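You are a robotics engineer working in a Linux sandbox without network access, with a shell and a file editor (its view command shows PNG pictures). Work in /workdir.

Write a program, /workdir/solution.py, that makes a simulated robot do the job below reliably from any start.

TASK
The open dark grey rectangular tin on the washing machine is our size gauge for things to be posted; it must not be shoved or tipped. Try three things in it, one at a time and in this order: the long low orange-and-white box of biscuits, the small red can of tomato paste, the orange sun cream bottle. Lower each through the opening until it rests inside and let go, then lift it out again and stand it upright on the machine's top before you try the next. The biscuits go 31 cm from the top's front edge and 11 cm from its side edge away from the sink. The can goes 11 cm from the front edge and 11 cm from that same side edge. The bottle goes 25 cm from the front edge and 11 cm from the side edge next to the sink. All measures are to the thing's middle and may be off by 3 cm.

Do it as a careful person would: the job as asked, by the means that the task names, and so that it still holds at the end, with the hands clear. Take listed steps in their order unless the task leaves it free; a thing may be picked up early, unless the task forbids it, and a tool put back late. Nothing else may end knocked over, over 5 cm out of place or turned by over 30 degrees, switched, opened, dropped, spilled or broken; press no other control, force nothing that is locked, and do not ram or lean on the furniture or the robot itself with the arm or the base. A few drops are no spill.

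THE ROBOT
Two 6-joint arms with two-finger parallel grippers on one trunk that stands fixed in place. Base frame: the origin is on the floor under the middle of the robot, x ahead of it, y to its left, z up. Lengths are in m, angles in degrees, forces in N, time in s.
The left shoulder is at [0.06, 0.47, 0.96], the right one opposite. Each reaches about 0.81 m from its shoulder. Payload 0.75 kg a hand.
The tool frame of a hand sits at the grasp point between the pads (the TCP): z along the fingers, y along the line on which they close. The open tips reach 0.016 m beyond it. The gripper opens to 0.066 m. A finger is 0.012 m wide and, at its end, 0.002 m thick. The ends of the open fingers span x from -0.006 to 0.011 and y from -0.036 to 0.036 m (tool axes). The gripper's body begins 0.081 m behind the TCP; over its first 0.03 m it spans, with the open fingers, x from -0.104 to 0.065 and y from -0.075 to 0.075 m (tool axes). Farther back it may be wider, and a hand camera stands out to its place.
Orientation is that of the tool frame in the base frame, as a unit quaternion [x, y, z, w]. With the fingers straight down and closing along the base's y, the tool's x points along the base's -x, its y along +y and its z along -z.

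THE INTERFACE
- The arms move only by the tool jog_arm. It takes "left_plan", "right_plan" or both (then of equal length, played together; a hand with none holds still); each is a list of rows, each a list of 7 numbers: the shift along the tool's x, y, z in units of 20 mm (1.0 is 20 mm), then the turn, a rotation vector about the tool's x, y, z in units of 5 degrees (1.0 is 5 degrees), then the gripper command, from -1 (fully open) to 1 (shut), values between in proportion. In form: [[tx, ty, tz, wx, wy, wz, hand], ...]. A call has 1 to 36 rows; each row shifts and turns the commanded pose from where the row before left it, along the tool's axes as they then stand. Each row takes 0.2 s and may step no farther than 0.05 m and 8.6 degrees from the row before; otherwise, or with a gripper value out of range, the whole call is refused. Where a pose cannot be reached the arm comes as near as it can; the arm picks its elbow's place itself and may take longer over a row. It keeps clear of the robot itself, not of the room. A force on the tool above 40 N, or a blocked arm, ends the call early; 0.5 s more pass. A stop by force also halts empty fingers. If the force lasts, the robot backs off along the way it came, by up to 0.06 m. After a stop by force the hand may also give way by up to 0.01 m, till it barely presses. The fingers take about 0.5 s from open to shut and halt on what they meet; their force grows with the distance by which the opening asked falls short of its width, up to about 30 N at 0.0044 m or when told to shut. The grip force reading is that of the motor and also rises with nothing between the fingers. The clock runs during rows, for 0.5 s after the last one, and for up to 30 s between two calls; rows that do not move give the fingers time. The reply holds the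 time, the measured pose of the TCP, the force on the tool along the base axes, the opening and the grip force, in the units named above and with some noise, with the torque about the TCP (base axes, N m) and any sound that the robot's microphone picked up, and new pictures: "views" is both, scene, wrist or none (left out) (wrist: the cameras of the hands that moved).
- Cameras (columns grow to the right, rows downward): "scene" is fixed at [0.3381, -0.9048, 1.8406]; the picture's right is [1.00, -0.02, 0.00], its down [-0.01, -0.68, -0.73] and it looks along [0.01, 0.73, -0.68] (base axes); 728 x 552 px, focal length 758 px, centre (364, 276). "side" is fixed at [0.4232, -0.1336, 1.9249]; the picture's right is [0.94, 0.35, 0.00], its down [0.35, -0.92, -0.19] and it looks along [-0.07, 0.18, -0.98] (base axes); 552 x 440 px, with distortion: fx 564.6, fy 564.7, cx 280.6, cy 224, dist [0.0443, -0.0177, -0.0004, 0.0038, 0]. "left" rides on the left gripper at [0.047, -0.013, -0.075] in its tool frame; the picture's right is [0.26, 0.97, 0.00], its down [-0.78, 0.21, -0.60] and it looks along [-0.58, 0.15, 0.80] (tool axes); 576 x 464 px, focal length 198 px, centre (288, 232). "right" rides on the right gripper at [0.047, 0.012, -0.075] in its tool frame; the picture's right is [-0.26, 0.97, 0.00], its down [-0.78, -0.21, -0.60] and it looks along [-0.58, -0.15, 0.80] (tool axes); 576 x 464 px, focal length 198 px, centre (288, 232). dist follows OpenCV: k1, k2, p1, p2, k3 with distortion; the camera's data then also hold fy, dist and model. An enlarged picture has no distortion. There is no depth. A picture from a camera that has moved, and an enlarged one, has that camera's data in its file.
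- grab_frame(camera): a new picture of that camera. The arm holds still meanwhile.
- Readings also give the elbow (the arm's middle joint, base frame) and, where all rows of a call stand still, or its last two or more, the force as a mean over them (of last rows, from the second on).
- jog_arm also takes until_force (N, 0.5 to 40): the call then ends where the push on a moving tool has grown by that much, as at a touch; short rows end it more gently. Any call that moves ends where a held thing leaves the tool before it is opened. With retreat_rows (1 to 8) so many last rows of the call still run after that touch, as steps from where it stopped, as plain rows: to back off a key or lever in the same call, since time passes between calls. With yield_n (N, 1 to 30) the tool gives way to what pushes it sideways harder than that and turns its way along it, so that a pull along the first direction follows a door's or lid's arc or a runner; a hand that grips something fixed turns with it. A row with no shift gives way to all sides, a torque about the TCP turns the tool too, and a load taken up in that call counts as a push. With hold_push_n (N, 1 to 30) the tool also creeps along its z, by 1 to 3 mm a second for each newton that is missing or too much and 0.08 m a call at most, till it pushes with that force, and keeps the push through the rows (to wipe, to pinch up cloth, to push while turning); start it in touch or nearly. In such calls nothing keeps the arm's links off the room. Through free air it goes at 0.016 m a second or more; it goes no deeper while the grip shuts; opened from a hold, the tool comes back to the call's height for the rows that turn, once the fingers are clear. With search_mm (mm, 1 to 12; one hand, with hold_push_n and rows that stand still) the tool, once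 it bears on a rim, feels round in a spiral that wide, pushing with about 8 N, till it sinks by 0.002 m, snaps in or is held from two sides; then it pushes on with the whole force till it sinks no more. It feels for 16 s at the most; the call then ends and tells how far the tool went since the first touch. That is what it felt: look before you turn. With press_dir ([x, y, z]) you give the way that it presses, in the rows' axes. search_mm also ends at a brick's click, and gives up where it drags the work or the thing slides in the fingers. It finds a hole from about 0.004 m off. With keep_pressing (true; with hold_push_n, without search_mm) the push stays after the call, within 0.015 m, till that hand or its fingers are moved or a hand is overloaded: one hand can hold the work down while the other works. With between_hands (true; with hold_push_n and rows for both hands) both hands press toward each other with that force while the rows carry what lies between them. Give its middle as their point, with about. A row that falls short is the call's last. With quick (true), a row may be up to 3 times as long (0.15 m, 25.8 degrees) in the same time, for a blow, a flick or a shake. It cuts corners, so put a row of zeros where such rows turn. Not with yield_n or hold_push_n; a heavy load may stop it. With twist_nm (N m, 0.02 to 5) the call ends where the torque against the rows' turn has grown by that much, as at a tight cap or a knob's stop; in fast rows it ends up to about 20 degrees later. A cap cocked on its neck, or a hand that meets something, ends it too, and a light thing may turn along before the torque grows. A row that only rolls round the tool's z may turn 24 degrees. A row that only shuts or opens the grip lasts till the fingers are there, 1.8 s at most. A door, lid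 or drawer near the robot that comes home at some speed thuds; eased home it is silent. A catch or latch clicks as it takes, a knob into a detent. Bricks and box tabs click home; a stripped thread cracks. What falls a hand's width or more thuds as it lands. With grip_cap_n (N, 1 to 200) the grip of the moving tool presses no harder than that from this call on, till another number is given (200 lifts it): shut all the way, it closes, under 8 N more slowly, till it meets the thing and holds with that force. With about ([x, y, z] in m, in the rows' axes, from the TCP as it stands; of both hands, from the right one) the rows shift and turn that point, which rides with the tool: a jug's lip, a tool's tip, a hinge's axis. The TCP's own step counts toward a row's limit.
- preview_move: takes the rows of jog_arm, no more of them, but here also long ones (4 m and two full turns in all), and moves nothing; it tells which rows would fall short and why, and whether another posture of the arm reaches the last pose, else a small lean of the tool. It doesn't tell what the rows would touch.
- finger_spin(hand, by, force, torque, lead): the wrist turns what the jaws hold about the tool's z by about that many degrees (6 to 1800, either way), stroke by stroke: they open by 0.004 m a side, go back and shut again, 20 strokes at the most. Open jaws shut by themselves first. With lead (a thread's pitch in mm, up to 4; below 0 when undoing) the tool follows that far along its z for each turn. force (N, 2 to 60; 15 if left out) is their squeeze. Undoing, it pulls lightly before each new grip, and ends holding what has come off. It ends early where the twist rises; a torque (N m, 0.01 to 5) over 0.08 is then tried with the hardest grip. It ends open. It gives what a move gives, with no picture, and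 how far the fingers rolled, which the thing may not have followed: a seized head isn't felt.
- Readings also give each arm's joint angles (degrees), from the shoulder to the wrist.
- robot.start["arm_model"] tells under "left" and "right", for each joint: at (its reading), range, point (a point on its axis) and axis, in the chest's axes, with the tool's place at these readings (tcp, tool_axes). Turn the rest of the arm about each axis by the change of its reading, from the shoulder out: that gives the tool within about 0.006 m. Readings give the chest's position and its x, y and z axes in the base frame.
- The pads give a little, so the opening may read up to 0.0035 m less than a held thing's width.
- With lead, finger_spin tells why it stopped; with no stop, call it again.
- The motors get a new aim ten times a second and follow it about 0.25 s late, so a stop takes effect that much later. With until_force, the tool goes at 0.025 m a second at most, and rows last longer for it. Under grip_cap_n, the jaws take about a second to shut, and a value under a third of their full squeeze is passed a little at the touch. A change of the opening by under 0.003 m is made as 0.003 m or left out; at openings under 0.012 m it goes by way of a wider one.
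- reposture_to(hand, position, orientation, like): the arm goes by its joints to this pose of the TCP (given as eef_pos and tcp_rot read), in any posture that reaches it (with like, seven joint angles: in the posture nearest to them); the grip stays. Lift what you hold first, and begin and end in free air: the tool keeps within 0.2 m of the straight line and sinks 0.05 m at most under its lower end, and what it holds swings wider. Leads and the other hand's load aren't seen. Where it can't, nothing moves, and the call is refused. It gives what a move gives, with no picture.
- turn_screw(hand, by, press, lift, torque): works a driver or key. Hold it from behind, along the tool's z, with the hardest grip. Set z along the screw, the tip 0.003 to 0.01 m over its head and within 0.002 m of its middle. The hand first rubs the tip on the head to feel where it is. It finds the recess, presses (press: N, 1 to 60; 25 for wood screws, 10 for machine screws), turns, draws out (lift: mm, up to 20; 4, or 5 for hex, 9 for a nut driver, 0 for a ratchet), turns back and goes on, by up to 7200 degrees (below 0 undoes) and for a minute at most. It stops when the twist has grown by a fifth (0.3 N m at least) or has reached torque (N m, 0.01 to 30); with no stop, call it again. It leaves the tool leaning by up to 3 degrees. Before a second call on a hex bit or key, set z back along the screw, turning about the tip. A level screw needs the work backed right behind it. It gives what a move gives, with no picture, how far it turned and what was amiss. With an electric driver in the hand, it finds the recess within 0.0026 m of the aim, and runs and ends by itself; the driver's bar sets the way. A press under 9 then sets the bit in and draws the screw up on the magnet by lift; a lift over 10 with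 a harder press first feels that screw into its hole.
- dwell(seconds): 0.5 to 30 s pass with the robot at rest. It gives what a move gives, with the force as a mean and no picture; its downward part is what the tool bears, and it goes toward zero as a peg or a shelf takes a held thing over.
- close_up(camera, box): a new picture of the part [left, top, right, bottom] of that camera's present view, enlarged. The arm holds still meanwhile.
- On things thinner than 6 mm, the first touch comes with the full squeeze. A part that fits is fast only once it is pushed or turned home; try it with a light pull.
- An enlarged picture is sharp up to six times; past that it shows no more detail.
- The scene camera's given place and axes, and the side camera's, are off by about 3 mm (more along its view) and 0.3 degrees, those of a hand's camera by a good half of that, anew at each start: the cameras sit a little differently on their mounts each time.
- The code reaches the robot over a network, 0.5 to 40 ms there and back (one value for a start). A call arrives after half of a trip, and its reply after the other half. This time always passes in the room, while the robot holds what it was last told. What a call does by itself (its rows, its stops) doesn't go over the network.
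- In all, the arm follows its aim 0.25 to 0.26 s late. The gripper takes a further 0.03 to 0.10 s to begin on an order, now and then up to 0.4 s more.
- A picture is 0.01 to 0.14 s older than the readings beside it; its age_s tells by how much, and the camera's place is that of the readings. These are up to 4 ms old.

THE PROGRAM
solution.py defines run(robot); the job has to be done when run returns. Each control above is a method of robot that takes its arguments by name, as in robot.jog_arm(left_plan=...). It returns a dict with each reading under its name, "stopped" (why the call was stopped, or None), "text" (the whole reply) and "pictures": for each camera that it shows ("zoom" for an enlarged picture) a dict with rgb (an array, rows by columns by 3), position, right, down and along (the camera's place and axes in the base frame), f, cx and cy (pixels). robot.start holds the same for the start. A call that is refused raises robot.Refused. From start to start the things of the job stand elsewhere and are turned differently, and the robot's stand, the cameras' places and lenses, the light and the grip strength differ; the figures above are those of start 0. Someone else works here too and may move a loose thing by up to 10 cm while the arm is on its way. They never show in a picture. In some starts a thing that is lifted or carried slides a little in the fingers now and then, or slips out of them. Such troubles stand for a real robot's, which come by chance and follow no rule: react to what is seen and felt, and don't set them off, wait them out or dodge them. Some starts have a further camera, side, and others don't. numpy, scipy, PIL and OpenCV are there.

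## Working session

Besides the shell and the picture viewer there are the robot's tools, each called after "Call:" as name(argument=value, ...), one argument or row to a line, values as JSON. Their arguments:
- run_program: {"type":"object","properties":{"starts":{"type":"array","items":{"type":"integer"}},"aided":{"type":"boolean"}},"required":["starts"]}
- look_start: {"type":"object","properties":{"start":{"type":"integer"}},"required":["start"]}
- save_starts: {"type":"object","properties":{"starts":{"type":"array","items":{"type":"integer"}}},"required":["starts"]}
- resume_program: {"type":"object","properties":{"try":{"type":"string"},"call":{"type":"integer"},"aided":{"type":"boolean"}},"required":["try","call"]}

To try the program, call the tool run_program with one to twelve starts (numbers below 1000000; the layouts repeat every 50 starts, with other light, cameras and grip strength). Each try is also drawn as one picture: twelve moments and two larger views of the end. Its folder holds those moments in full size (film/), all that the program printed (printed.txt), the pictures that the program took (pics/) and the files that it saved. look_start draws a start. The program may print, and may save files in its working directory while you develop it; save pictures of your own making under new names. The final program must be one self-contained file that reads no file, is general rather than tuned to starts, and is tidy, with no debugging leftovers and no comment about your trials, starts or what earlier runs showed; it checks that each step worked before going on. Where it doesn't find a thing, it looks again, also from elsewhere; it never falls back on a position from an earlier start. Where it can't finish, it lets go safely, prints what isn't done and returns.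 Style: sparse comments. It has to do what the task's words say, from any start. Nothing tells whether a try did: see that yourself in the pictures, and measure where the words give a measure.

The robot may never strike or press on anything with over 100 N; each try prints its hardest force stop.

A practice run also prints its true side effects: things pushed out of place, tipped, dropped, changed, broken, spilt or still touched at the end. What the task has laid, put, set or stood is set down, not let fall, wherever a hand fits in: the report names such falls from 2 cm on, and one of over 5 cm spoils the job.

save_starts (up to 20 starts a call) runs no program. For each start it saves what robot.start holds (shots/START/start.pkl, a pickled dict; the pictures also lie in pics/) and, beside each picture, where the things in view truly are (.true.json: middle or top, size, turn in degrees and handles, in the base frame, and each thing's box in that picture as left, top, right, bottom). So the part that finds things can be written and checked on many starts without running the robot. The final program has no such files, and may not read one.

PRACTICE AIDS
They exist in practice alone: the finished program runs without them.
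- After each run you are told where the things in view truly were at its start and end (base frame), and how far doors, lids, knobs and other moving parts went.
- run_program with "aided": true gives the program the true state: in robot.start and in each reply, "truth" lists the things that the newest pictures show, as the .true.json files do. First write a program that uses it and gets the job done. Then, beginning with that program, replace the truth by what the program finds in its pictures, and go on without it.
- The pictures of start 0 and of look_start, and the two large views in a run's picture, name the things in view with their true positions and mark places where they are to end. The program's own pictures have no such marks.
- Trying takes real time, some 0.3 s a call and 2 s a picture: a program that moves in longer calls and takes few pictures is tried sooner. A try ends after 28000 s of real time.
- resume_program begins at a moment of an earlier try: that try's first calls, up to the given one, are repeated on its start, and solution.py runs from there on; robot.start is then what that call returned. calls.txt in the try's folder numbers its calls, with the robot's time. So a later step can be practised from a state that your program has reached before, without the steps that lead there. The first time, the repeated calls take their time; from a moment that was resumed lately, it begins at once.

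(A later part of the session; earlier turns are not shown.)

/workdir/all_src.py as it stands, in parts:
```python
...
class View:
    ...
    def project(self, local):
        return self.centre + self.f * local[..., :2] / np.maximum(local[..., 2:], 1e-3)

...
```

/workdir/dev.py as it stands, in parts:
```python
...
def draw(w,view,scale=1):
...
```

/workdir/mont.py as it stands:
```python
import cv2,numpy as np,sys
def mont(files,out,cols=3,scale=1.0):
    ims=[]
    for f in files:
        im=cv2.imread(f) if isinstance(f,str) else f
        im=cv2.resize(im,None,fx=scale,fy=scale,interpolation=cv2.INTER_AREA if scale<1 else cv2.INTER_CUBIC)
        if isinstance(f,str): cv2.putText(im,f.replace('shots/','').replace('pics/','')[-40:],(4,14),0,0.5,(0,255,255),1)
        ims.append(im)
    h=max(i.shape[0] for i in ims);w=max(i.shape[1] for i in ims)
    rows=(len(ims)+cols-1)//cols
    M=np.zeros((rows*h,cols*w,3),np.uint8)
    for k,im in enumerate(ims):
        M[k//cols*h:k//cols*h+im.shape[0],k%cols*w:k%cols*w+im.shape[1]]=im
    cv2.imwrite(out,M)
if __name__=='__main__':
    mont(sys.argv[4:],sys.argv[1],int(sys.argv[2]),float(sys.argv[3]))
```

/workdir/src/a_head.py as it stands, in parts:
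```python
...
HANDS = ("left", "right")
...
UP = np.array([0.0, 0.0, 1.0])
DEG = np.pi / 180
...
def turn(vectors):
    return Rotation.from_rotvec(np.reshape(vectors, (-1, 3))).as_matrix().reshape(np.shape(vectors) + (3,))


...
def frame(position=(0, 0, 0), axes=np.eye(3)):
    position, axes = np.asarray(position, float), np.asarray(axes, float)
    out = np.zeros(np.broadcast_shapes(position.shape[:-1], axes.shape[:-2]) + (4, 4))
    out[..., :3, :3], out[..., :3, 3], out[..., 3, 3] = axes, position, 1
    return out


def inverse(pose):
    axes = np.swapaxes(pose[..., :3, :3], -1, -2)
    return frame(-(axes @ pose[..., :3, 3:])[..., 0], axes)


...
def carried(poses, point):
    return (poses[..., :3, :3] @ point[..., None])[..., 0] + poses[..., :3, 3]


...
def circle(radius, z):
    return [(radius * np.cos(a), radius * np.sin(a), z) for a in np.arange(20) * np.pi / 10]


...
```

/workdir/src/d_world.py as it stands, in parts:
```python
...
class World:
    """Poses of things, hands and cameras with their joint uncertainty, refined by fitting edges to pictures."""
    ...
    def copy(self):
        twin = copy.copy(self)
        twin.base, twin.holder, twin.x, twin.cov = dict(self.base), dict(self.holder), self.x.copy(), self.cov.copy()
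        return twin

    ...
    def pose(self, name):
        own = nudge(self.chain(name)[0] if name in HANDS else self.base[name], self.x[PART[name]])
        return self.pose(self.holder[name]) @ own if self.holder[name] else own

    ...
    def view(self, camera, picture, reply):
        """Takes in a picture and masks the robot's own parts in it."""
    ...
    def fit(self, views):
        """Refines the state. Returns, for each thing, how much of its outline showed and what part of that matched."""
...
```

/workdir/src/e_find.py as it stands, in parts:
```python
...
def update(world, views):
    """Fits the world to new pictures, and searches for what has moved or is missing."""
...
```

```bash
cd /workdir; grep -v '!!' runs/007_start0/log.txt | cut -c1-260 | head -150
```

```text
    c1 t4.2 l n18 tcp [ 126.2  223.9 1148.1] lag [ 1.7 -4.6 -1.7  0.4 -0.3  0.7] str 0.463 w 66.0 gf 0 F [3.7, -11.0, 6.9]
    c2 t8.1 r n17 tcp [ 124.9 -223.6 1148.2] lag [ 0.4  4.9 -1.6 -0.1 -0.2 -0.3] str 0.463 w 66.0 gf 0 F [4.8, 11.9, 8.8]
LOOK 0 c5 t9.1 cpu 9.5 side   | top 15/0.99 | tin 22/0.91 e(-3 1 -0 -0.9d) | bis 15/0.96 e(-3 1 0 -0.1d) | bot 10/0.84 e(-3 1 -0) | coc 14/0.71 e(-3 -1 0 -0.5d)
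     true tin [0.355, 0.076, 0.87] 178.0
    c6 t21.9 l n13 tcp [ 317.   226.  1100.6] lag [-4.3  2.4  0.6  0.2  0.2 -0.6] str 0.495 w 66.0 gf 0 F [-10.4, 9.7, -7.2]
LOOK 1 c10 t22.9 cpu 1.1 left [ 1.1  0.3 -0.9  2.8 -2.4  2. ]  | top 22/0.99 | tin 36/0.85 e(-3 2 -0 -0.9d) | bis 27/0.97 e(-3 1 0 -0.2d) | can 17/0.51 e(-4 1 -0) | bot 13/0.84 e(-4 1 -0) | coc 19/0.70 e(-3 -1 0 -0.8d)
     true tin [0.355, 0.076, 0.87] 178.0
    c11 t27.1 l n12 tcp [ 124.8  225.4 1147.6] lag [ 0.4 -3.1 -2.4  0.6 -0.6  0.5] str 0.462 w 66.0 gf 0 F [3.3, -11.6, 7.6]
    c12 t31.9 r n21 tcp [ 291.3  -36.5 1103.5] lag [-2.7 -1.3  3.5  0.3  0.   0.4] str 0.596 w 66.0 gf 0 F [-13.9, -26.4, -17.2]
LOOK 2 c16 t32.9 cpu 0.2 right [-11.   17.1 -13.4  -4.7  -7.7  -0.9]  | top 22/0.93 | tin 31/0.94 e(-3 1 0 -0.8d) | bis 20/0.97 e(-3 0 0 -0.1d) | can 21/0.55 e(-3 0 -0) | bot 15/0.77 e(-4 1 -0) | coc 23/0.70 e(-3 -1 0 -0.4d)
     true tin [0.355, 0.076, 0.87] 178.0
PLAN c16 t33 biscuits tin left cost 10.5 roll -1 pitch 0 depth 15
    c17 t39.3 r n22 tcp [ 126.8 -229.6 1148.1] lag [ 2.2 -1.  -1.9 -0.2 -0.3 -0.4] str 0.462 w 66.0 gf 0 F [5.0, 9.7, 11.3]
    c18 t40.4 l n3 tcp [ 122.9  226.5 1147.7] lag [-1.3 -1.4 -2.4  0.8 -0.6  0.2] str 0.462 w 66.0 gf 0 F [1.2, -5.5, 2.6]
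    c19 t45.4 l n20 tcp [472.2 261.1 957. ] lag [-5.2 -0.4  2.1  0.1  0.3  0. ] str 0.509 w 66.0 gf 0 F [-16.4, 6.5, -2.4]
LOOK 3 c23 t46.4 cpu 0.2 left [ 0.4  3.   2.3 -0.1 -0.   0.2]  | top 22/0.98 | tin 33/0.90 e(-3 1 0 -1.0d) | bis 22/0.95 e(-3 0 0 -0.2d) | can 23/0.56 e(-3 0 -0) | bot 15/0.84 e(-4 1 -0) | coc 20/0.71 e(-3 -1 0 -0.5d)
     true tin [0.355, 0.076, 0.87] 178.0
  creep from 69.0 to 32.6
    c24 t47.5 l n1 tcp [476.3 262.5 955. ] lag [-5.1  0.1  1.8  0.   0.4  0.2] str 0.512 w 66.0 gf 0 F [-16.4, 6.2, -2.7]
    c25 t48.2 l n1 tcp [481.  260.2 945.4] lag [-1.4 -1.1  6.9 -0.3 -0.3  0.2] str 0.507 w 66.0 gf 0 F [2.7, -1.2, 6.2]
    c26 t48.9 l n1 tcp [479.1 260.6 934.3] lag [-0.6 -1.6  6.1 -0.5 -0.5  0.2] str 0.502 w 66.0 gf 0 F [3.0, -1.3, 5.6]
    c27 t49.7 l n1 tcp [478.4 261.1 929.4] lag [-0.  -1.7  6.4 -0.5 -0.3  0.2] str 0.500 w 66.0 gf 0 F [2.5, -1.0, 5.7]
    c28 t50.4 l n1 tcp [478.  261.4 927.1] lag [ 0.3 -1.5  7.1 -0.7 -0.3  0.2] str 0.499 w 66.0 gf 0 F [2.0, -1.1, 6.1]
    c29 t51.1 l n1 tcp [478.1 261.7 924.6] lag [ 0.7 -1.2  6.7 -0.6 -0.5  0.2] str 0.498 w 66.0 gf 0 F [2.8, -1.2, 6.3]
    c30 t51.9 l n1 tcp [477.4 262.3 921.9] lag [ 0.5 -0.3  5.9 -0.6 -0.5  0.1] str 0.497 w 66.0 gf 0 F [2.7, -1.1, 5.6]
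  crept to 31.6 (32.6) in 7, off [-0.2  1.   0.  -0.  -0.1 -0. ]
LOOK 4 c34 t52.9 cpu 0.2 left [ 0.4  0.3  0.4 -0.1  0.   0.1]  | top 21/0.98 | tin 33/0.90 e(-3 1 0 -0.9d) | bis 18/0.85 e(-2 0 0 -0.4d) | can 23/0.57 e(-3 0 -0) | bot 15/0.85 e(-4 1 -0) | coc 21/0.75 e(-2 -0 -0 -0.5d)
     true tin [0.355, 0.076, 0.87] 178.0
  creep from 31.6 to 14.6
    c35 t54.0 l n1 tcp [478.6 261.9 915.1] lag [ 1.1  0.2  6.4 -0.7 -0.7  0.3] str 0.496 w 66.0 gf 0 F [3.2, -0.9, 5.1]
    c36 t54.7 l n1 tcp [478.2 261.9 908.6] lag [ 1.1  0.8  4.6 -0.6 -0.2  0.2] str 0.495 w 66.0 gf 0 F [-1.1, 0.3, 4.8]
    c37 t55.5 l n1 tcp [478.1 261.4 908. ] lag [ 1.1  0.9  6.  -0.5 -0.   0.2] str 0.494 w 66.0 gf 0 F [0.1, -0.2, 6.0]
    c38 t56.2 l n1 tcp [479.8 261.2 905.8] lag [ 2.8  1.   5.7 -0.3 -0.4  0.2] str 0.493 w 66.0 gf 0 F [3.7, -1.1, 6.3]
  crept to 15.5 (14.6) in 4, off [ 1.7  0.1 -0.   0.2 -0.2  0.1]
LOOK 5 c42 t57.2 cpu 0.2 left [ 0.2  0.2  0.1  0.1  0.  -0.1]  | top 20/0.98 | tin 32/0.92 e(-3 1 -0 -0.8d) | bis 16/0.87 e(-2 -0 0 -0.4d) | can 24/0.58 e(-3 0 -1) | bot 15/0.86 e(-4 1 -0) | coc 21/0.75 e(-2 -0 -0 -0.5d)
     true tin [0.355, 0.076, 0.87] 178.0
  creep from 15.2 to 0.0
    c43 t58.3 l n1 tcp [478.5 260.8 899.1] lag [ 2.9  0.9  5.8 -0.2 -0.5  0.2] str 0.490 w 66.0 gf 0 F [3.0, 0.6, 6.0]
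    c44 t59.0 l n1 tcp [477.9 259.9 894.9] lag [ 2.6 -0.   5.6 -0.2 -0.3  0.2] str 0.488 w 66.0 gf 0 F [3.9, -2.3, 5.8]
    c45 t59.8 l n1 tcp [477.9 259.6 893.4] lag [ 2.6 -1.1  6.1 -0.2 -0.2  0.1] str 0.487 w 66.0 gf 0 F [2.7, -1.8, 6.1]
    c46 t60.5 l n1 tcp [476.6 260.3 889.4] lag [ 1.3 -1.4  4.1 -0.2 -0.2 -0.1] str 0.486 w 66.0 gf 0 F [4.9, -3.7, 3.9]
  crept to -1.0 (0.0) in 4, off [-1.4 -0.6 -0.   0.   0.1 -0.2]
    c47 t63.4 l n7 tcp [477.2 261.4 889. ] lag [ 1.9 -0.3  3.7 -0.3 -0.1 -0.1] str 0.486 w 48.0 gf 14 F [-0.1, 0.8, 4.4]
  creep from 0.0 to 25.0
    c48 t64.4 l n1 tcp [472.4 264.4 894.3] lag [ -2.9   2.6 -16.    0.7   1.9  -0. ] str 0.493 w 48.0 gf 14 F [-5.4, 2.6, -9.6]
    c49 t65.1 l n1 tcp [476.2 262.6 910.8] lag [ -2.9   3.2 -22.2   1.1   2.6  -0.2] str 0.501 w 48.0 gf 14 F [0.4, -0.8, -11.6]
    c50 t65.9 l n1 tcp [477.4 261.7 917.3] lag [ -2.6   3.2 -21.9   1.1   2.9   0.1] str 0.501 w 48.0 gf 14 F [2.7, -0.9, -10.4]
  crept to 28.3 (25.0) in 3, off [ 0.2  0.3 -0.   0.5  1.2  0.3]
LOOK 6 c54 t66.9 cpu 0.2 left [ 0.1  0.2  0.  -0.  -0.   0. ]  | top 20/0.98 | tin 30/0.93 e(-3 2 -0 -0.9d) | bis* 11/0.96 e(-2 1 -1 -0.6d tilt 2/1) | can 23/0.58 e(-3 0 -1) | bot 15/0.86 e(-4 1 -1) | coc 18/0.72 e(-2 -0 -0 -0.5d)
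     true tin [0.355, 0.076, 0.87] 178.0
    c55 t72.2 l n19 tcp [ 356.2   78.5 1038.1] lag [-0.1  3.3 -2.3  0.8 -0.  -0.2] str 0.565 w 48.0 gf 14 F [-14.1, 18.6, -11.9]
LOOK 7 c59 t73.2 cpu 0.2 left [-1.3 -0.5 -2.2  0.2  0.  -0.3]  | top 21/0.98 | tin 21/0.94 e(-3 2 -0 -0.7d) | bis* 16/0.95 e(-3 2 -2 -0.7d tilt 3/2) | can 17/0.52 e(-3 0 -1) | bot 16/0.77 e(-4 1 -1) | coc 21/0.76 e(-2 -0 -0 -0.4d)
     true tin [0.355, 0.076, 0.87] 178.0
  creep from 141.7 to 106.0
    c60 t74.4 l n1 tcp [ 356.6   72.8 1012.5] lag [ 2.1 -0.6 -9.5  1.3  0.5  0.1] str 0.553 w 48.0 gf 14 F [10.1, -13.2, 3.9]
    c61 t75.1 l n1 tcp [355.5  74.2 996.2] lag [  2.7  -1.9 -20.4   2.4   1.4   0.3] str 0.545 w 48.0 gf 14 F [17.6, -21.5, 2.0]
    c62 t75.8 l n1 tcp [354.6  75.2 996.9] lag [  2.6  -2.5 -19.8   2.3   1.2   0.1] str 0.539 w 48.0 gf 14 F [17.3, -20.2, 2.8]
  crept to 102.5 (106.0) in 3, off [ 0.1 -1.  -0.   0.9  0.5 -0.1]
LOOK 8 c66 t76.9 cpu 0.1 left [-1.1  0.4 -0.4  0.   0.  -0. ]  | top 21/0.98 | tin 19/0.94 e(-3 2 -0 -0.6d) | bis* 17/0.92 e(-3 3 -2 -0.7d tilt 1/2) | can 17/0.52 e(-3 0 -1) | bot 15/0.76 e(-4 1 -1) | coc 22/0.77 e(-3 -0 -1 -0.4d)
     true tin [0.355, 0.076, 0.87] 178.0
  creep from 102.4 to 60.0
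    c67 t77.9 l n1 tcp [352.   76.7 978.3] lag [  0.9  -1.7 -18.7   2.3   1.3   0.1] str 0.529 w 48.0 gf 14 F [17.4, -20.2, -0.1]
    c68 t78.7 l n1 tcp [352.9  76.6 969.5] lag [  0.4  -1.5 -16.6   2.    1.4   0. ] str 0.524 w 48.0 gf 13 F [13.7, -17.6, 0.2]
    c69 t79.4 l n1 tcp [353.6  76.9 961.8] lag [  0.5  -0.8 -17.6   1.8   1.1  -0.1] str 0.521 w 48.0 gf 14 F [14.9, -17.8, -0.6]
    c70 t80.1 l n1 tcp [354.2  77.3 961.7] lag [  0.9   0.1 -14.4   1.7   1.   -0.2] str 0.520 w 48.0 gf 14 F [9.0, -9.7, -2.8]
    c71 t80.9 l n1 tcp [354.3  77.2 959.5] lag [  1.3   0.9 -10.1   1.5   0.7   0.1] str 0.519 w 48.0 gf 14 F [11.5, -12.1, 0.7]
    c72 t81.6 l n1 tcp [354.   77.1 956.9] lag [  1.5   1.6 -10.5   1.3   0.6   0.3] str 0.519 w 48.0 gf 14 F [11.1, -12.9, 0.4]
    c73 t82.3 l n1 tcp [353.2  76.5 956.4] lag [ 0.9  1.7 -9.   1.1  0.4  0.4] str 0.519 w 48.0 gf 13 F [-1.0, 2.5, -5.8]
    c74 t83.1 l n1 tcp [352.8  76.4 956.5] lag [-0.   1.9 -5.1  0.8  0.3  0.1] str 0.519 w 48.0 gf 14 F [1.9, -0.2, -0.7]
    c75 t83.8 l n1 tcp [353.2  76.  956.4] lag [-0.4  1.6 -1.3  0.5  0.   0.1] str 0.519 w 48.0 gf 14 F [-4.6, 7.5, -3.6]
    c76 t84.6 l n1 tcp [353.7  75.3 956.2] lag [-0.3  0.8  2.3  0.1 -0.4  0.2] str 0.519 w 48.0 gf 14 F [-0.4, 0.2, 2.4]
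    c77 t85.3 l n1 tcp [353.8  75.6 952.9] lag [-0.1  0.3  2.7 -0.2 -0.3  0.1] str 0.519 w 48.0 gf 13 F [1.3, -1.5, 3.4]
  crept to 58.4 (60.0) in 11, off [ 0.1 -0.6 -0.  -0.6 -0.2 -0. ]
LOOK 9 c81 t86.3 cpu 0.2 left [-0.3  0.7 -0.2  0.  -0.1  0.1]  | top 19/0.97 | tin 21/0.98 e(-3 2 -0 -0.5d) | bis* 15/0.92 e(-3 3 -3 -0.6d tilt 1/3) | can 17/0.52 e(-3 1 -1) | bot 13/0.80 e(-4 1 -1) | coc 24/0.79 e(-3 -0 -1 -0.4d)
     true tin [0.355, 0.076, 0.87] 178.0
  creep from 56.3 to 22.0
    c82 t87.4 l n1 tcp [354.2  75.9 937.6] lag [ 0.9  0.2  3.1 -0.1 -0.3  0.2] str 0.514 w 48.0 gf 14 F [1.9, -2.6, 4.2]
    c83 t88.1 l n1 tcp [354.8  76.7 928. ] lag [ 2.4  1.   2.9  0.3 -0.2  0.1] str 0.512 w 48.0 gf 14 F [2.0, -2.7, 2.9]
    c84 t88.9 l n1 tcp [353.3  77.2 922.6] lag [ 2.3  2.1  2.6  0.3 -0.2  0.1] str 0.510 w 48.0 gf 13 F [2.7, -1.9, 3.8]
    c85 t89.6 l n1 tcp [353.2  76.4 919.3] lag [ 2.4  2.3  1.8  0.4 -0.1 -0. ] str 0.509 w 48.0 gf 13 F [1.9, -0.5, 2.4]
    c86 t90.3 l n1 tcp [353.   75.7 917.9] lag [ 2.2  1.9  2.4  0.4 -0.2 -0.1] str 0.509 w 48.0 gf 13 F [1.9, -2.2, 2.9]
    c87 t91.1 l n1 tcp [352.6  75.4 914.7] lag [ 1.8  1.5  1.2  0.4 -0.2 -0. ] str 0.508 w 48.0 gf 14 F [3.5, -3.0, 3.2]
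  crept to 19.8 (22.0) in 6, off [-0.5 -0.5 -0.  -0.  -0.  -0. ]
LOOK 10 c91 t92.1 cpu 0.2 left [-0.2  0.2  0.3 -0.   0.1 -0. ]  | top 19/0.98 | tin 22/0.98 e(-3 3 -1 -0.6d) | bis* 14/0.90 e(-3 3 -3 -0.6d tilt 0/2) | can 17/0.52 e(-3 1 -1) | bot 12/0.85 e(-4 1 -1) | coc 25/0.80 e(-2 0 -1 -0.4d)
     true tin [0.355, 0.076, 0.87] 178.0
  creep from 19.4 to -3.0
    c92 t93.2 l n1 tcp [352.6  75.2 906.7] lag [ 1.6  0.8  3.1  0.2 -0.4 -0.1] str 0.505 w 48.0 gf 14 F [1.5, -2.7, 3.8]
    c93 t93.9 l n1 tcp [351.7  75.2 898.6] lag [ 0.4 -0.1  1.8  0.2 -0.4 -0.2] str 0.503 w 48.0 gf 13 F [-2.5, 1.7, 0.6]
    c94 t94.6 l n1 tcp [352.   75.6 895.1] lag [-0.3 -0.5  1.3  0.5 -0.2 -0. ] str 0.503 w 48.0 gf 14 F [-1.5, 1.0, 2.1]
    c95 t95.4 l n1 tcp [352.6  75.4 893.5] lag [-0.4 -1.3  1.7  0.2 -0.2  0. ] str 0.502 w 48.0 gf 13 F [1.1, -2.9, 4.9]
    c96 t96.7 l n1 tcp [352.7  75.3 893.2] lag [-0.6 -2.   3.4  0.1 -0.2  0. ] str 0.501 w 48.0 gf 15 F [0.4, -3.6, 6.5]
    c97 t97.5 l n1 tcp [352.7  74.9 892.9] lag [-0.8 -3.2  6.5 -0.1 -0.2  0.1] str 0.500 w 48.0 gf 15 F [4.2, -8.0, 12.8]
    c98 t98.2 l n1 tcp [353.1  73.9 891.4] lag [-0.5 -5.3  8.2 -0.8 -0.2  0.2] str 0.499 w 48.6 gf 16 F [7.3, -12.7, 14.9]
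  crept to -3.4 (-3.0) in 7, off [ 0.2 -2.4 -0.  -0.8 -0.   0.2]
LOOK 11 c102 t99.2 cpu 0.1 left [-0.5  0.7  0.1 -0.1 -0.1  0. ]  | top 19/0.99 | tin 20/0.93 e(-3 3 -1 -0.6d) | bis* 14/0.86 e(-3 2 -2 -0.2d tilt 1/0) | can 17/0.53 e(-3 1 -2) | bot 11/0.83 e(-4 1 -1) | coc 22/0.77 e(-2 0 -1 -0.3d)
     true tin [0.355, 0.076, 0.87] 178.0
    c103 t100.3 l n1 tcp [352.6  74.5 891.5] lag [-0.5 -5.3  4.  -0.9 -0.4  0.2] str 0.500 w 48.3 gf 16 F [7.0, -12.0, 14.6]
    c104 t101.4 l n3 tcp [353.1  78.2 887.2] lag [ 0.  -1.6 -0.4 -0.1 -0.4  0.1] str 0.500 w 59.7 gf 1 F [1.6, -1.9, 5.6]
  creep from 0.0 to 62.3
    c105 t102.3 l n1 tcp [350.5  83.1 892.7] lag [ -2.5   3.1 -20.    1.5   0.9   0.1] str 0.507 w 59.4 gf 0 F [-3.4, 2.4, -8.3]
    c106 t103.3 l n1 tcp [355.4  79.6 914. ] lag [  0.2   3.5 -23.8   2.2   1.3   0.1] str 0.516 w 59.4 gf 0 F [-0.1, 0.2, -8.4]
    c107 t104.2 l n1 tcp [355.8  77.8 938.8] lag [  2.4   2.8 -23.9   2.    1.1   0.2] str 0.522 w 59.4 gf 0 F [0.2, 0.5, -8.4]
    c108 t105.2 l n1 tcp [352.6  77.1 952.6] lag [  1.3   1.7 -23.8   2.2   1.3   0.3] str 0.524 w 59.4 gf 0 F [0.0, -1.1, -8.5]
  crept to 65.4 (62.3) in 4, off [-0.5 -1.2 -0.   0.4  0.3  0.2]
LOOK 12 c112 t106.2 cpu 0.1 left [ 1.3 -1.4 -0.8  0.1  0.   0. ]  | top 19/0.97 | tin 25/0.98 e(-3 2 -1 -0.4d) | bis 20/0.94 e(-3 2 0 -0.0d) | can 17/0.53 e(-3 0 -2) | bot 13/0.81 e(-3 1 -1) | coc 25/0.80 e(-2 -0 -1 -0.3d)
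     true tin [0.355, 0.077, 0.87] 178.0
PLAN c112 t106 biscuits goal left cost 9.9 roll -2 pitch 0 depth 15
    c113 t108.8 l n3 tcp [354.   75.1 953.3] lag [  1.4   1.2 -22.3   1.9   1.    0.1] str 0.524 w 66.0 gf 0 F [6.8, -7.5, -2.8]
    c114 t110.1 l n4 tcp [355.1  77.4 971.1] lag [ 0.5  0.6 -9.   0.4  0.1  0.1] str 0.534 w 66.0 gf 0 F [-9.9, 11.5, -6.3]
LOOK 13 c118 t111.2 cpu 0.2 left [ 0.1  0.   0.3  0.   0.  -0. ]  | top 20/0.98 | tin 26/0.99 e(-3 2 -1 -0.4d) | bis 20/0.97 e(-3 2 0 -0.1d) | can 17/0.53 e(-3 1 -2) | bot 14/0.78 e(-3 1 -1) | coc 25/0.80 e(-2 -0 -1 -0.3d)
     true tin [0.355, 0.077, 0.87] 178.0
  creep from 77.6 to 32.6
    c119 t112.2 l n1 tcp [356.   75.9 958.9] lag [ 1.7 -0.5 -1.   0.  -0.3  0.2] str 0.525 w 66.0 gf 0 F [4.0, -4.6, 5.3]
    c120 t113.0 l n1 tcp [355.   76.8 945.4] lag [ 1.8 -0.4  0.2 -0.2 -0.6  0.2] str 0.519 w 66.0 gf 0 F [3.1, -2.3, 5.4]
    c121 t113.7 l n1 tcp [354.5  77.1 937.3] lag [ 1.5 -0.2  0.6  0.  -0.6  0.3] str 0.517 w 66.0 gf 0 F [-0.3, 0.2, 3.9]
    c122 t114.5 l n1 tcp [354.9  76.9 933. ] lag [ 1.8 -0.1  1.2  0.  -0.7  0.4] str 0.516 w 66.0 gf 0 F [2.5, -1.8, 7.4]
    c123 t115.2 l n1 tcp [354.   76.1 930.5] lag [ 1.1 -1.   1.6 -0.1 -0.6 -0. ] str 0.515 w 66.0 gf 0 F [1.4, -2.9, 6.5]
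    c124 t115.9 l n1 tcp [354.   76.8 927.9] lag [ 0.5 -1.   1.  -0.  -0.5 -0.4] str 0.514 w 66.0 gf 0 F [1.0, -3.9, 6.2]
    c125 t116.7 l n1 tcp [354.1  76.5 925.7] lag [ 0.2 -1.3  0.8 -0.1 -0.7 -0.4] str 0.513 w 66.0 gf 0 F [2.1, -3.2, 5.5]
  crept to 31.7 (32.6) in 7, off [-0.5 -0.4  0.  -0.1 -0.1 -0.3]
LOOK 14 c129 t117.7 cpu 0.1 left [ 0.2  0.4  0.  -0.  -0.   0. ]  | top 19/0.98 | tin 23/0.96 e(-3 2 -1 -0.5d) | bis 17/0.96 e(-3 2 0 -0.0d) | can 17/0.53 e(-3 1 -2) | bot 12/0.84 e(-4 1 -1) | coc 25/0.80 e(-2 -0 -1 -0.2d)
     true tin [0.355, 0.077, 0.87] 178.0
  creep from 31.5 to 14.6
    c130 t118.7 l n1 tcp [355.7  77.8 918.5] lag [ 1.2 -0.3  1.2 -0.3 -0.6 -0.2] str 0.512 w 66.0 gf 0 F [1.9, -3.9, 5.2]
    c131 t119.5 l n1 tcp [355.6  78.  913. ] lag [ 2.   0.7  0.2 -0.  -0.4  0.1] str 0.511 w 66.0 gf 0 F [2.0, -0.6, 5.5]
    c132 t120.2 l n1 tcp [355.2  77.4 910.9] lag [ 2.4  1.   0.2 -0.1 -0.5  0.2] str 0.510 w 66.0 gf 0 F [3.0, -2.7, 5.9]
    c133 t121.0 l n1 tcp [355.7  76.5 908.7] lag [ 3.4  0.5 -0.  -0.1 -0.4  0.3] str 0.509 w 66.0 gf 0 F [2.5, -2.4, 6.2]
  crept to 14.7 (14.6) in 4, off [ 1.1 -0.4 -0.  -0.   0.   0.3]
    c134 t122.6 l n3 tcp [354.6  76.9 905.7] lag [ 2.3  0.9 -3.  -0.1 -0.4  0.2] str 0.509 w 57.9 gf 0 F [-1.3, 1.0, 3.0]
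LOOK 15 c138 t123.6 cpu 0.1 left [-0.   0.1  0.   0.  -0.   0.1]  | top 19/0.99 | tin 21/0.94 e(-3 3 -1 -0.5d) | bis 15/0.90 e(-3 2 -0 -0.0d) | can 17/0.53 e(-3 1 -2) | bot 11/0.84 e(-4 1 -1) | coc 24/0.79 e(-2 -0 -1 -0.2d)
     true tin [0.355, 0.077, 0.87] 178.0
  creep from 11.7 to 0.0
    c139 t124.7 l n1 tcp [355.2  76.2 903.5] lag [ 2.8  0.2  0.1 -0.4 -0.6  0.2] str 0.508 w 57.9 gf 0 F [2.8, -2.7, 6.1]
    c140 t125.4 l n1 tcp [354.9  76.7 898.5] lag [ 2.8  0.2 -0.6 -0.1 -0.4  0.2] str 0.507 w 57.9 gf 0 F [-1.4, 2.7, 2.8]
    c141 t126.1 l n1 tcp [354.5  77.  896.6] lag [ 2.5  0.3 -0.4 -0.1 -0.3  0.2] str 0.506 w 57.9 gf 0 F [2.4, -3.3, 5.2]
    c142 t126.9 l n1 tcp [354.7  76.3 895.8] lag [ 2.6 -0.3  0.8 -0.2 -0.4  0.2] str 0.505 w 57.9 gf 0 F [1.5, -1.5, 5.7]
    c143 t127.6 l n1 tcp [354.5  77.  893.7] lag [ 2.4 -0.1  0.7 -0.1 -0.4  0.1] str 0.504 w 57.9 gf 0 F [2.8, -3.3, 5.2]
  crept to -0.2 (0.0) in 5, off [-0.2  0.  -0.   0.1  0.  -0. ]
    c144 t130.3 l n7 tcp [354.1  77.3 892.1] lag [ 2.   0.2 -0.9 -0.2 -0.5  0.1] str 0.504 w 48.3 gf 15 F [1.5, -3.0, 7.1]
  creep from 0.0 to 25.0
    c145 t131.3 l n1 tcp [350.6  81.8 898.6] lag [ -1.4   4.5 -19.4   1.6   0.9   0.2] str 0.511 w 48.0 gf 14 F [-5.3, 6.9, -8.2]
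    c146 t132.0 l n1 tcp [353.   78.7 902.7] lag [ -1.9   5.  -19.5   2.    1.    0.2] str 0.513 w 48.0 gf 15 F [-1.6, 3.5, -6.2]
    c147 t132.8 l n1 tcp [353.5  76.9 910.4] lag [ -2.3   4.3 -29.2   2.7   1.4   0.3] str 0.518 w 48.0 gf 15 F [0.1, -0.3, -12.7]
    c148 t133.5 l n1 tcp [354.   75.4 920.4] lag [ -2.3   2.4 -28.9   2.8   1.8  -0. ] str 0.518 w 48.0 gf 15 F [1.1, -0.6, -12.2]
  crept to 28.3 (25.0) in 4, off [-0.1 -1.9 -0.1  0.8  0.8 -0.2]
LOOK 16 c152 t134.5 cpu 0.2 left [-0.6 -0.3 -0.2  0.   0.1 -0.1]  | top 19/0.99 | tin 20/0.98 e(-3 3 -1 -0.6d) | bis* 14/0.92 e(-3 2 -2 -0.4d tilt 2/0) | can 17/0.53 e(-3 1 -2) | bot 12/0.84 e(-4 1 -1) | coc 25/0.80 e(-2 -0 -1 -0.3d)
     true tin [0.355, 0.077, 0.87] 178.0
  creep from 29.5 to 112.0
    c153 t135.8 l n1 tcp [355.1  76.  945.7] lag [ -1.3   1.4 -28.4   2.5   1.6  -0. ] str 0.525 w 48.0 gf 14 F [-0.6, -0.5, -11.6]
    c154 t136.8 l n1 tcp [355.1  76.2 971.2] lag [ -0.4   0.7 -27.8   2.5   1.8  -0.1] str 0.534 w 48.0 gf 14 F [-0.3, -0.3, -12.0]
```

View /workdir/runs/007_start0/film.png

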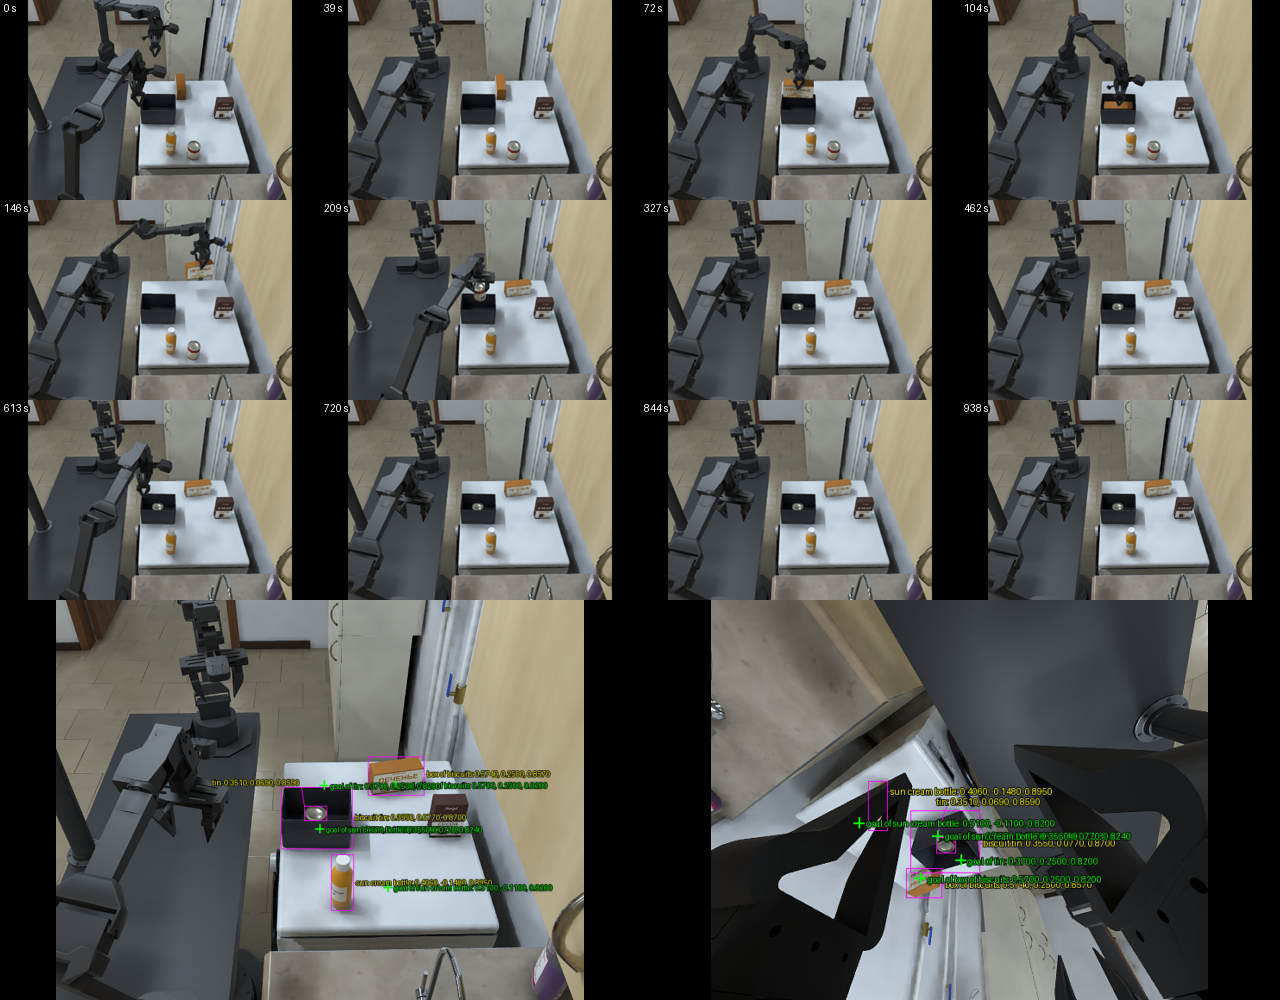

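```bash
cd /workdir; grep -E 'LOOK|PLAN|crept' runs/007_start0/log.txt | sed -n '36,75p' | cut -c1-230
cat > rp.py <<'E'
from dev import *
import sys
class Run:
    def __init__(s,d):
        s.dir=glob.glob(f'/workdir/runs/{d}*')[0]; s.st,s.L=pickle.load(open(s.dir+'/looks.pkl','rb'))
    def look(s,k,cams=None):
        l=s.L[k];w=World(s.st);w.__dict__.update(copy.deepcopy(l['state']));V=[]
        for c,p in l['pics'].items():
            if cams and c not in cams and not(c in HANDS and 'w' in cams): continue
            V.append(w.view(c,dict(p,rgb=cv2.imdecode(p['rgb'],1)),l['reply']))
        return w,V
    def true(s,k): return {n:frame(t['centre'],turn(UP*t['yaw']*DEG)) for n,t in s.L[k]['true'].items()}
def crop(w,v,name,im,size=300,half=.085):
    l=carried(inverse(w.pose(v.eye)),w.pose(name)[:3,3] if isinstance(name,str) else name);u=v.project(l);r=int(min(half*v.f/l[2],230))
    return cv2.resize(cv2.getRectSubPix(im,(2*r,2*r),tuple(map(float,u))),(size,size),interpolation=cv2.INTER_CUBIC),u,r
def zoomdraw(w,v,name,size=300,half=.085,dots=True):
    im=np.clip((np.maximum(v.rgb[...,::-1],0)*.85)**.7*255,0,255).astype(np.uint8)
    c,u0,r=crop(w,v,name,im,size,half);m=w.last
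    for i in np.flatnonzero(m['camera']==v.camera) if dots else []:
        u=m['uv'][i]+m['normals'][i]*(m['jacobian'][i]@m['step']); l=m['like'][i].sum()
        cv2.circle(c,tuple(np.round((((u-u0)/r+1)*size/2-.5)*8).astype(int)),8,(0,255,0) if l>.5 else (0,0,255),-1,cv2.LINE_AA,3)
    return c
if __name__=='__main__':
    R=Run(sys.argv[1]);ims=[]
    for k in eval(sys.argv[2]):
        w,V=R.look(k);sup=w.fit(V);print(k,{n:'%.0f/%.2f'%s for n,s in sup.items()})
        if len(sys.argv)>3:
            n=sys.argv[3];n=n if n in w.base else R.true(k)[n][:3,3]
            ims+=[zoomdraw(w,v,n,half=.06 if sys.argv[3]=='can' else .11) for v in V]+[np.zeros((300,300,3),np.uint8)]*(3-len(V))
        else: ims+=[cv2.resize(draw(w,v),(560,440)) for v in V]+[np.zeros((440,560,3),np.uint8)]*(3-len(V))
    mont(ims,'v/a.png',6 if len(sys.argv)>3 and len(ims)>6 else 3)
E
```

```text
  crept to 25.6 (25.0) in 6, off [ 0.8 -0.5 -0.   0.2  0.3 -0.1]
LOOK 19 c175 t151.1 cpu 0.2 left [ 0.7  1.2 -0.8 -0.1  0.2  0.3]  | top 19/0.98 | tin 27/0.91 e(-3 2 -1 -0.7d) | bis* 19/0.92 e(-2 2 -3 0.2d tilt 1/3) | can 17/0.53 e(-3 1 -3) | bot 11/0.83 e(-4 1 -1) | coc 20/0.75 e(-2 -0 -1 0.2d
  crept to -1.1 (-3.0) in 7, off [ 0.8 -0.7  0.  -0.2 -0.9 -0.2]
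LOOK 20 c186 t157.6 cpu 0.2 left [-0.2  0.3 -0.3 -0.1  0.1  0. ]  | top 19/0.97 | tin 27/0.91 e(-3 2 -1 -0.7d) | bis* 19/0.90 e(-2 2 -3 -0.2d tilt 1/3) | can 17/0.53 e(-3 1 -3) | bot 11/0.84 e(-4 1 -1) | coc 19/0.73 e(-2 -0 -1 0.2
  crept to 34.8 (35.0) in 2, off [-0.9 -1.4 -0.   0.3  0.6  0.2]
LOOK 21 c194 t162.7 cpu 0.1 left [ 1.5 -0.8  0.2  0.2  0.1 -0.3]  | top 20/0.98 | tin 27/0.92 e(-3 2 -0 -0.7d) | bis 24/0.88 e(-3 0 0 -0.2d) | can 17/0.53 e(-3 2 -3) | bot 11/0.84 e(-4 1 -1) | coc 21/0.75 e(-2 0 -1 0.3d)
PLAN c194 t163 can tin right cost 8.5 roll -1 pitch 12 depth 21
LOOK 22 c201 t178.2 cpu 0.1 right [  2.7 -11.4   6.5   0.8   0.5   1.1]  | top 18/0.99 | tin 15/0.86 e(-3 2 -0 -0.7d) | bis 10/0.86 e(-3 -0 0 -0.3d) | can 17/0.55 e(-3 2 -3) | bot 10/0.64 e(-3 2 -1) | coc 14/0.69 e(-2 0 -1 0.2d)
  crept to 37.8 (38.6) in 7, off [ 0.7  0.8 -0.   0.   0.2 -0.2]
LOOK 23 c212 t185.3 cpu 0.1 right [ 3.5 -2.8  3.8  0.5  0.6 -0.2]  | top 17/0.99 | tin 18/0.91 e(-3 2 -1 -0.7d) | bis 19/0.97 e(-3 -0 0 -0.3d) | can 16/0.72 e(-3 2 -3) | bot 8/0.70 e(-3 2 -1) | coc 18/0.72 e(-2 1 -1 0.0d)
  crept to 20.6 (20.6) in 4, off [-0.3  0.7  0.   0.1 -0.3  0.2]
LOOK 24 c220 t189.6 cpu 0.1 right [ 1.  -0.6  1.   0.3  0.3 -0.2]  | top 17/0.99 | tin 18/0.91 e(-3 2 -1 -0.7d) | bis 20/0.97 e(-3 -0 1 -0.4d) | can 15/0.76 e(-3 2 -3) | bot 7/0.67 e(-3 2 -1) | coc 18/0.72 e(-2 1 -1 -0.1d)
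  crept to -2.9 (0.0) in 7, off [-0.4  0.4 -0.  -0.3  0.1 -0.2]
  crept to 24.9 (25.0) in 3, off [-1.  -0.1 -0.  -0.9  1.2 -0.1]
LOOK 25 c235 t200.8 cpu 0.1 right [ 0.5 -0.1  0.2  0.1  0.2 -0.1]  | top 16/1.00 | tin 18/0.93 e(-3 2 -1 -0.8d) | bis 20/0.97 e(-3 -0 1 -0.4d) | can* 11/0.92 e(-3 1 -3 tilt 1/1) | bot 7/0.68 e(-3 2 -1) | coc 18/0.72 e(-2 1 -1 -0.1
LOOK 26 c241 t210.8 cpu 0.1 right [ 5.  -1.5  0.2 -0.6  0.5  0.4]  | top 17/0.99 | tin 26/0.88 e(-4 2 -0 -0.3d) | bis 22/0.96 e(-3 -0 1 -0.4d) | can* 10/0.95 e(-3 1 -1 tilt 7/7) | bot 11/0.84 e(-3 1 -1) | coc 27/0.79 e(-2 1 -1 0.5
  crept to 106.8 (110.0) in 6, off [ 0.3 -0.8  0.  -0.1  0.1  0.1]
LOOK 27 c251 t216.7 cpu 0.1 right [0.6 0.2 0.2 0.1 0.2 0.1]  | top 16/0.99 | tin 24/0.95 e(-4 2 -0 -0.2d) | bis 22/0.96 e(-3 -1 1 -0.4d) | can* 9/0.94 e(-3 1 -1 tilt 5/4) | bot 11/0.85 e(-3 1 -2) | coc 24/0.80 e(-2 1 -1 0.2d)
  crept to 57.6 (60.0) in 6, off [ 0.9 -0.3 -0.  -0.2 -0.2 -0.1]
LOOK 28 c261 t222.5 cpu 0.1 right [ 0.8 -0.2  0.5  0.3  0.3 -0.1]  | top 18/0.98 | tin 21/0.95 e(-4 2 -0 -0.1d) | bis 22/0.94 e(-3 -1 1 -0.4d) | can* 9/0.91 e(-3 0 0 tilt 2/1) | bot 11/0.87 e(-3 1 -2) | coc 22/0.76 e(-2 1 -1 -0.1d
  crept to 15.6 (22.0) in 5, off [-0.8  0.  -0.  -0.2  0.1 -0.1]
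LOOK 29 c270 t227.7 cpu 0.1 right [-0.1 -0.   0.  -0.1  0.  -0. ]  | top 17/0.99 | tin 19/0.94 e(-4 2 -0 -0.1d) | bis 22/0.96 e(-3 -1 1 -0.4d) | can* 6/0.93 e(-5 -1 1 tilt 2/2) | bot 11/0.88 e(-3 1 -2) | coc 18/0.72 e(-2 1 -1 -0.1
  crept to 0.6 (-3.0) in 5, off [ 0.1  0.4  0.   0.9 -0.5 -0.1]
LOOK 30 c279 t232.7 cpu 0.1 right [-0.  -0.3 -0.2  0.   0.   0. ]  | top 17/0.98 | tin 18/0.92 e(-4 2 0 -0.1d) | bis 22/0.96 e(-3 -1 1 -0.4d) | can* 2/0.92 e(-6 -1 1 tilt 1/0) | bot 11/0.88 e(-3 1 -2) | coc 18/0.72 e(-2 1 -1 -0.1d
  crept to 82.1 (73.0) in 5, off [ 0.2  1.5 -0.  -0.2 -0.1 -0.1]
LOOK 31 c290 t240.2 cpu 0.1 right [ 1.  -0.2 -0.1  0.2  0.   0. ]  | top 17/0.98 | tin 25/0.96 e(-4 2 -0 -0.2d) | bis 24/0.96 e(-3 -1 1 -0.5d) | can 11/0.58 e(-4 0 0) | bot 11/0.87 e(-4 1 -2) | coc 23/0.78 e(-2 1 -1 -0.1d)
PLAN c290 t240 can goal left cost 1.3 roll -0 pitch 4 depth 23
LOOK 32 c297 t254.0 cpu 0.7 left [ 2.3  0.7 -1.5 -0.2 -0.2 -0.3]  | top 18/0.96 | tin 26/0.93 e(-3 2 -0 -0.5d) | bis 22/0.96 e(-3 -1 1 -0.4d) | bot 18/0.82 e(-4 1 -2) | coc 21/0.76 e(-2 1 -1 -0.4d)
LOOK 33 c301 t260.7 cpu 0.6 side   | top 19/0.99 | tin 27/0.96 e(-4 2 -0 -0.5d) | bis 22/0.96 e(-3 -1 1 -0.4d) | bot 11/0.84 e(-4 1 -2) | coc 18/0.72 e(-2 1 -1 -0.2d)
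LOOK 34 c306 t265.6 cpu 0.7 left [-1.5 -3.9  0.2 -0.1 -0.3  0. ]  | top 22/0.99 | tin 37/0.88 e(-3 2 -0 -0.5d) | bis 28/0.96 e(-3 -1 1 -0.4d) | bot 14/0.82 e(-4 1 -1) | coc 21/0.72 e(-2 1 -1 -0.3d)
LOOK 35 c312 t275.4 cpu 1.0 right [-3.9  0.4 -1.5  0.3  0.2  0.5]  | top 23/0.99 | tin 31/0.93 e(-4 2 -0 -0.4d) | bis 22/0.96 e(-3 -1 1 -0.4d) | bot 14/0.81 e(-4 1 -1) | coc 23/0.76 e(-2 1 -1 -0.0d)
LOOK 36 c318 t286.6 cpu 0.9 left [ 0.4  0.8  1.  -0.1  0.2 -0.1]  | top 21/0.99 | tin 35/0.95 e(-4 2 -0 -0.4d) | bis 30/0.91 e(-3 -1 1 -0.5d) | bot 11/0.84 e(-4 1 -1) | coc 18/0.72 e(-2 1 -1 -0.1d)
LOOK 37 c324 t297.6 cpu 0.7 right [-2.1  1.8  1.3  0.1 -0.3 -0.2]  | top 18/1.00 | tin 31/0.96 e(-3 2 -0 -0.4d) | bis 19/0.92 e(-3 -1 1 -0.5d) | bot 12/0.71 e(-4 1 -1) | coc 18/0.72 e(-2 1 -2 -0.1d)
LOOK 38 c330 t308.6 cpu 0.8 left [-0.6  3.1 -1.2 -0.3  0.1  0. ]  | top 21/0.99 | tin 33/0.96 e(-3 2 -0 -0.4d) | bis 22/0.91 e(-3 -0 1 -0.4d) | bot 16/0.77 e(-4 1 -1) | coc 24/0.78 e(-2 1 -2 -0.5d)
LOOK 39 c336 t320.3 cpu 1.1 right [ 2.8 -0.5  0.1 -1.  -0.7 -0.6]  | top 18/0.99 | tin 22/0.98 e(-4 2 -0 -0.5d) | bis 30/0.96 e(-3 -0 1 -0.5d) | bot 11/0.84 e(-3 1 -1) | coc 24/0.76 e(-2 1 -2 0.2d)
LOOK 40 c340 t327.7 cpu 0.6 side   | top 19/1.00 | tin 27/0.95 e(-4 2 -0 -0.5d) | bis 22/0.95 e(-3 -1 1 -0.5d) | bot 11/0.84 e(-4 1 -2) | coc 18/0.72 e(-2 1 -2 0.0d)
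LOOK 41 c345 t332.6 cpu 0.7 left [-0.5 -3.3 -0.   0.2 -0.4 -0. ]  | top 22/0.99 | tin 37/0.90 e(-3 2 -0 -0.6d) | bis 28/0.95 e(-3 -1 1 -0.4d) | bot 14/0.83 e(-4 1 -1) | coc 21/0.69 e(-2 1 -2 -0.3d)
LOOK 42 c351 t342.4 cpu 1.0 right [-1.1  0.4 -2.   0.6  0.6  0.5]  | top 23/0.99 | tin 31/0.91 e(-4 2 -0 -0.4d) | bis 22/0.95 e(-3 -1 1 -0.4d) | bot 14/0.81 e(-4 1 -1) | coc 23/0.76 e(-2 1 -2 -0.1d)
LOOK 43 c357 t353.6 cpu 0.9 left [ 1.2  1.2  0.7 -0.1  0.3 -0.2]  | top 21/0.99 | tin 34/0.95 e(-4 2 -0 -0.5d) | bis 29/0.89 e(-3 -0 1 -0.3d) | bot 11/0.84 e(-4 1 -1) | coc 18/0.73 e(-2 1 -2 -0.1d)
LOOK 44 c363 t364.7 cpu 0.9 right [-1.2  0.3  2.2  0.1 -0.1  0.1]  | top 19/0.99 | tin 30/0.96 e(-3 2 -0 -0.5d) | bis 19/0.91 e(-3 -0 1 -0.4d) | bot 12/0.68 e(-4 1 -2) | coc 18/0.73 e(-2 1 -2 -0.1d)
```

```bash
cd /workdir; export OMP_NUM_THREADS=1 OPENBLAS_NUM_THREADS=1; python3 rp.py 007 "[0,1,22,23,25,28,31,32]" can
```

```text
0 {}Traceback (most recent call last):
  File "/workdir/rp.py", line 29, in <module>
    ims+=[zoomdraw(w,v,n,half=.06 if sys.argv[3]=='can' else .11) for v in V]+[np.zeros((300,300,3),np.uint8)]*(3-len(V))
          ~~~~~~~~^^^^^^^^^^^^^^^^^^^^^^^^^^^^^^^^^^^^^^^^^^^^^^^
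  File "/workdir/rp.py", line 18, in zoomdraw
    c,u0,r=crop(w,v,name,im,size,half);m=w.last
                                         ^^^^^^
AttributeError: 'World' object has no attribute 'last'. Did you mean: 'cast'?
```

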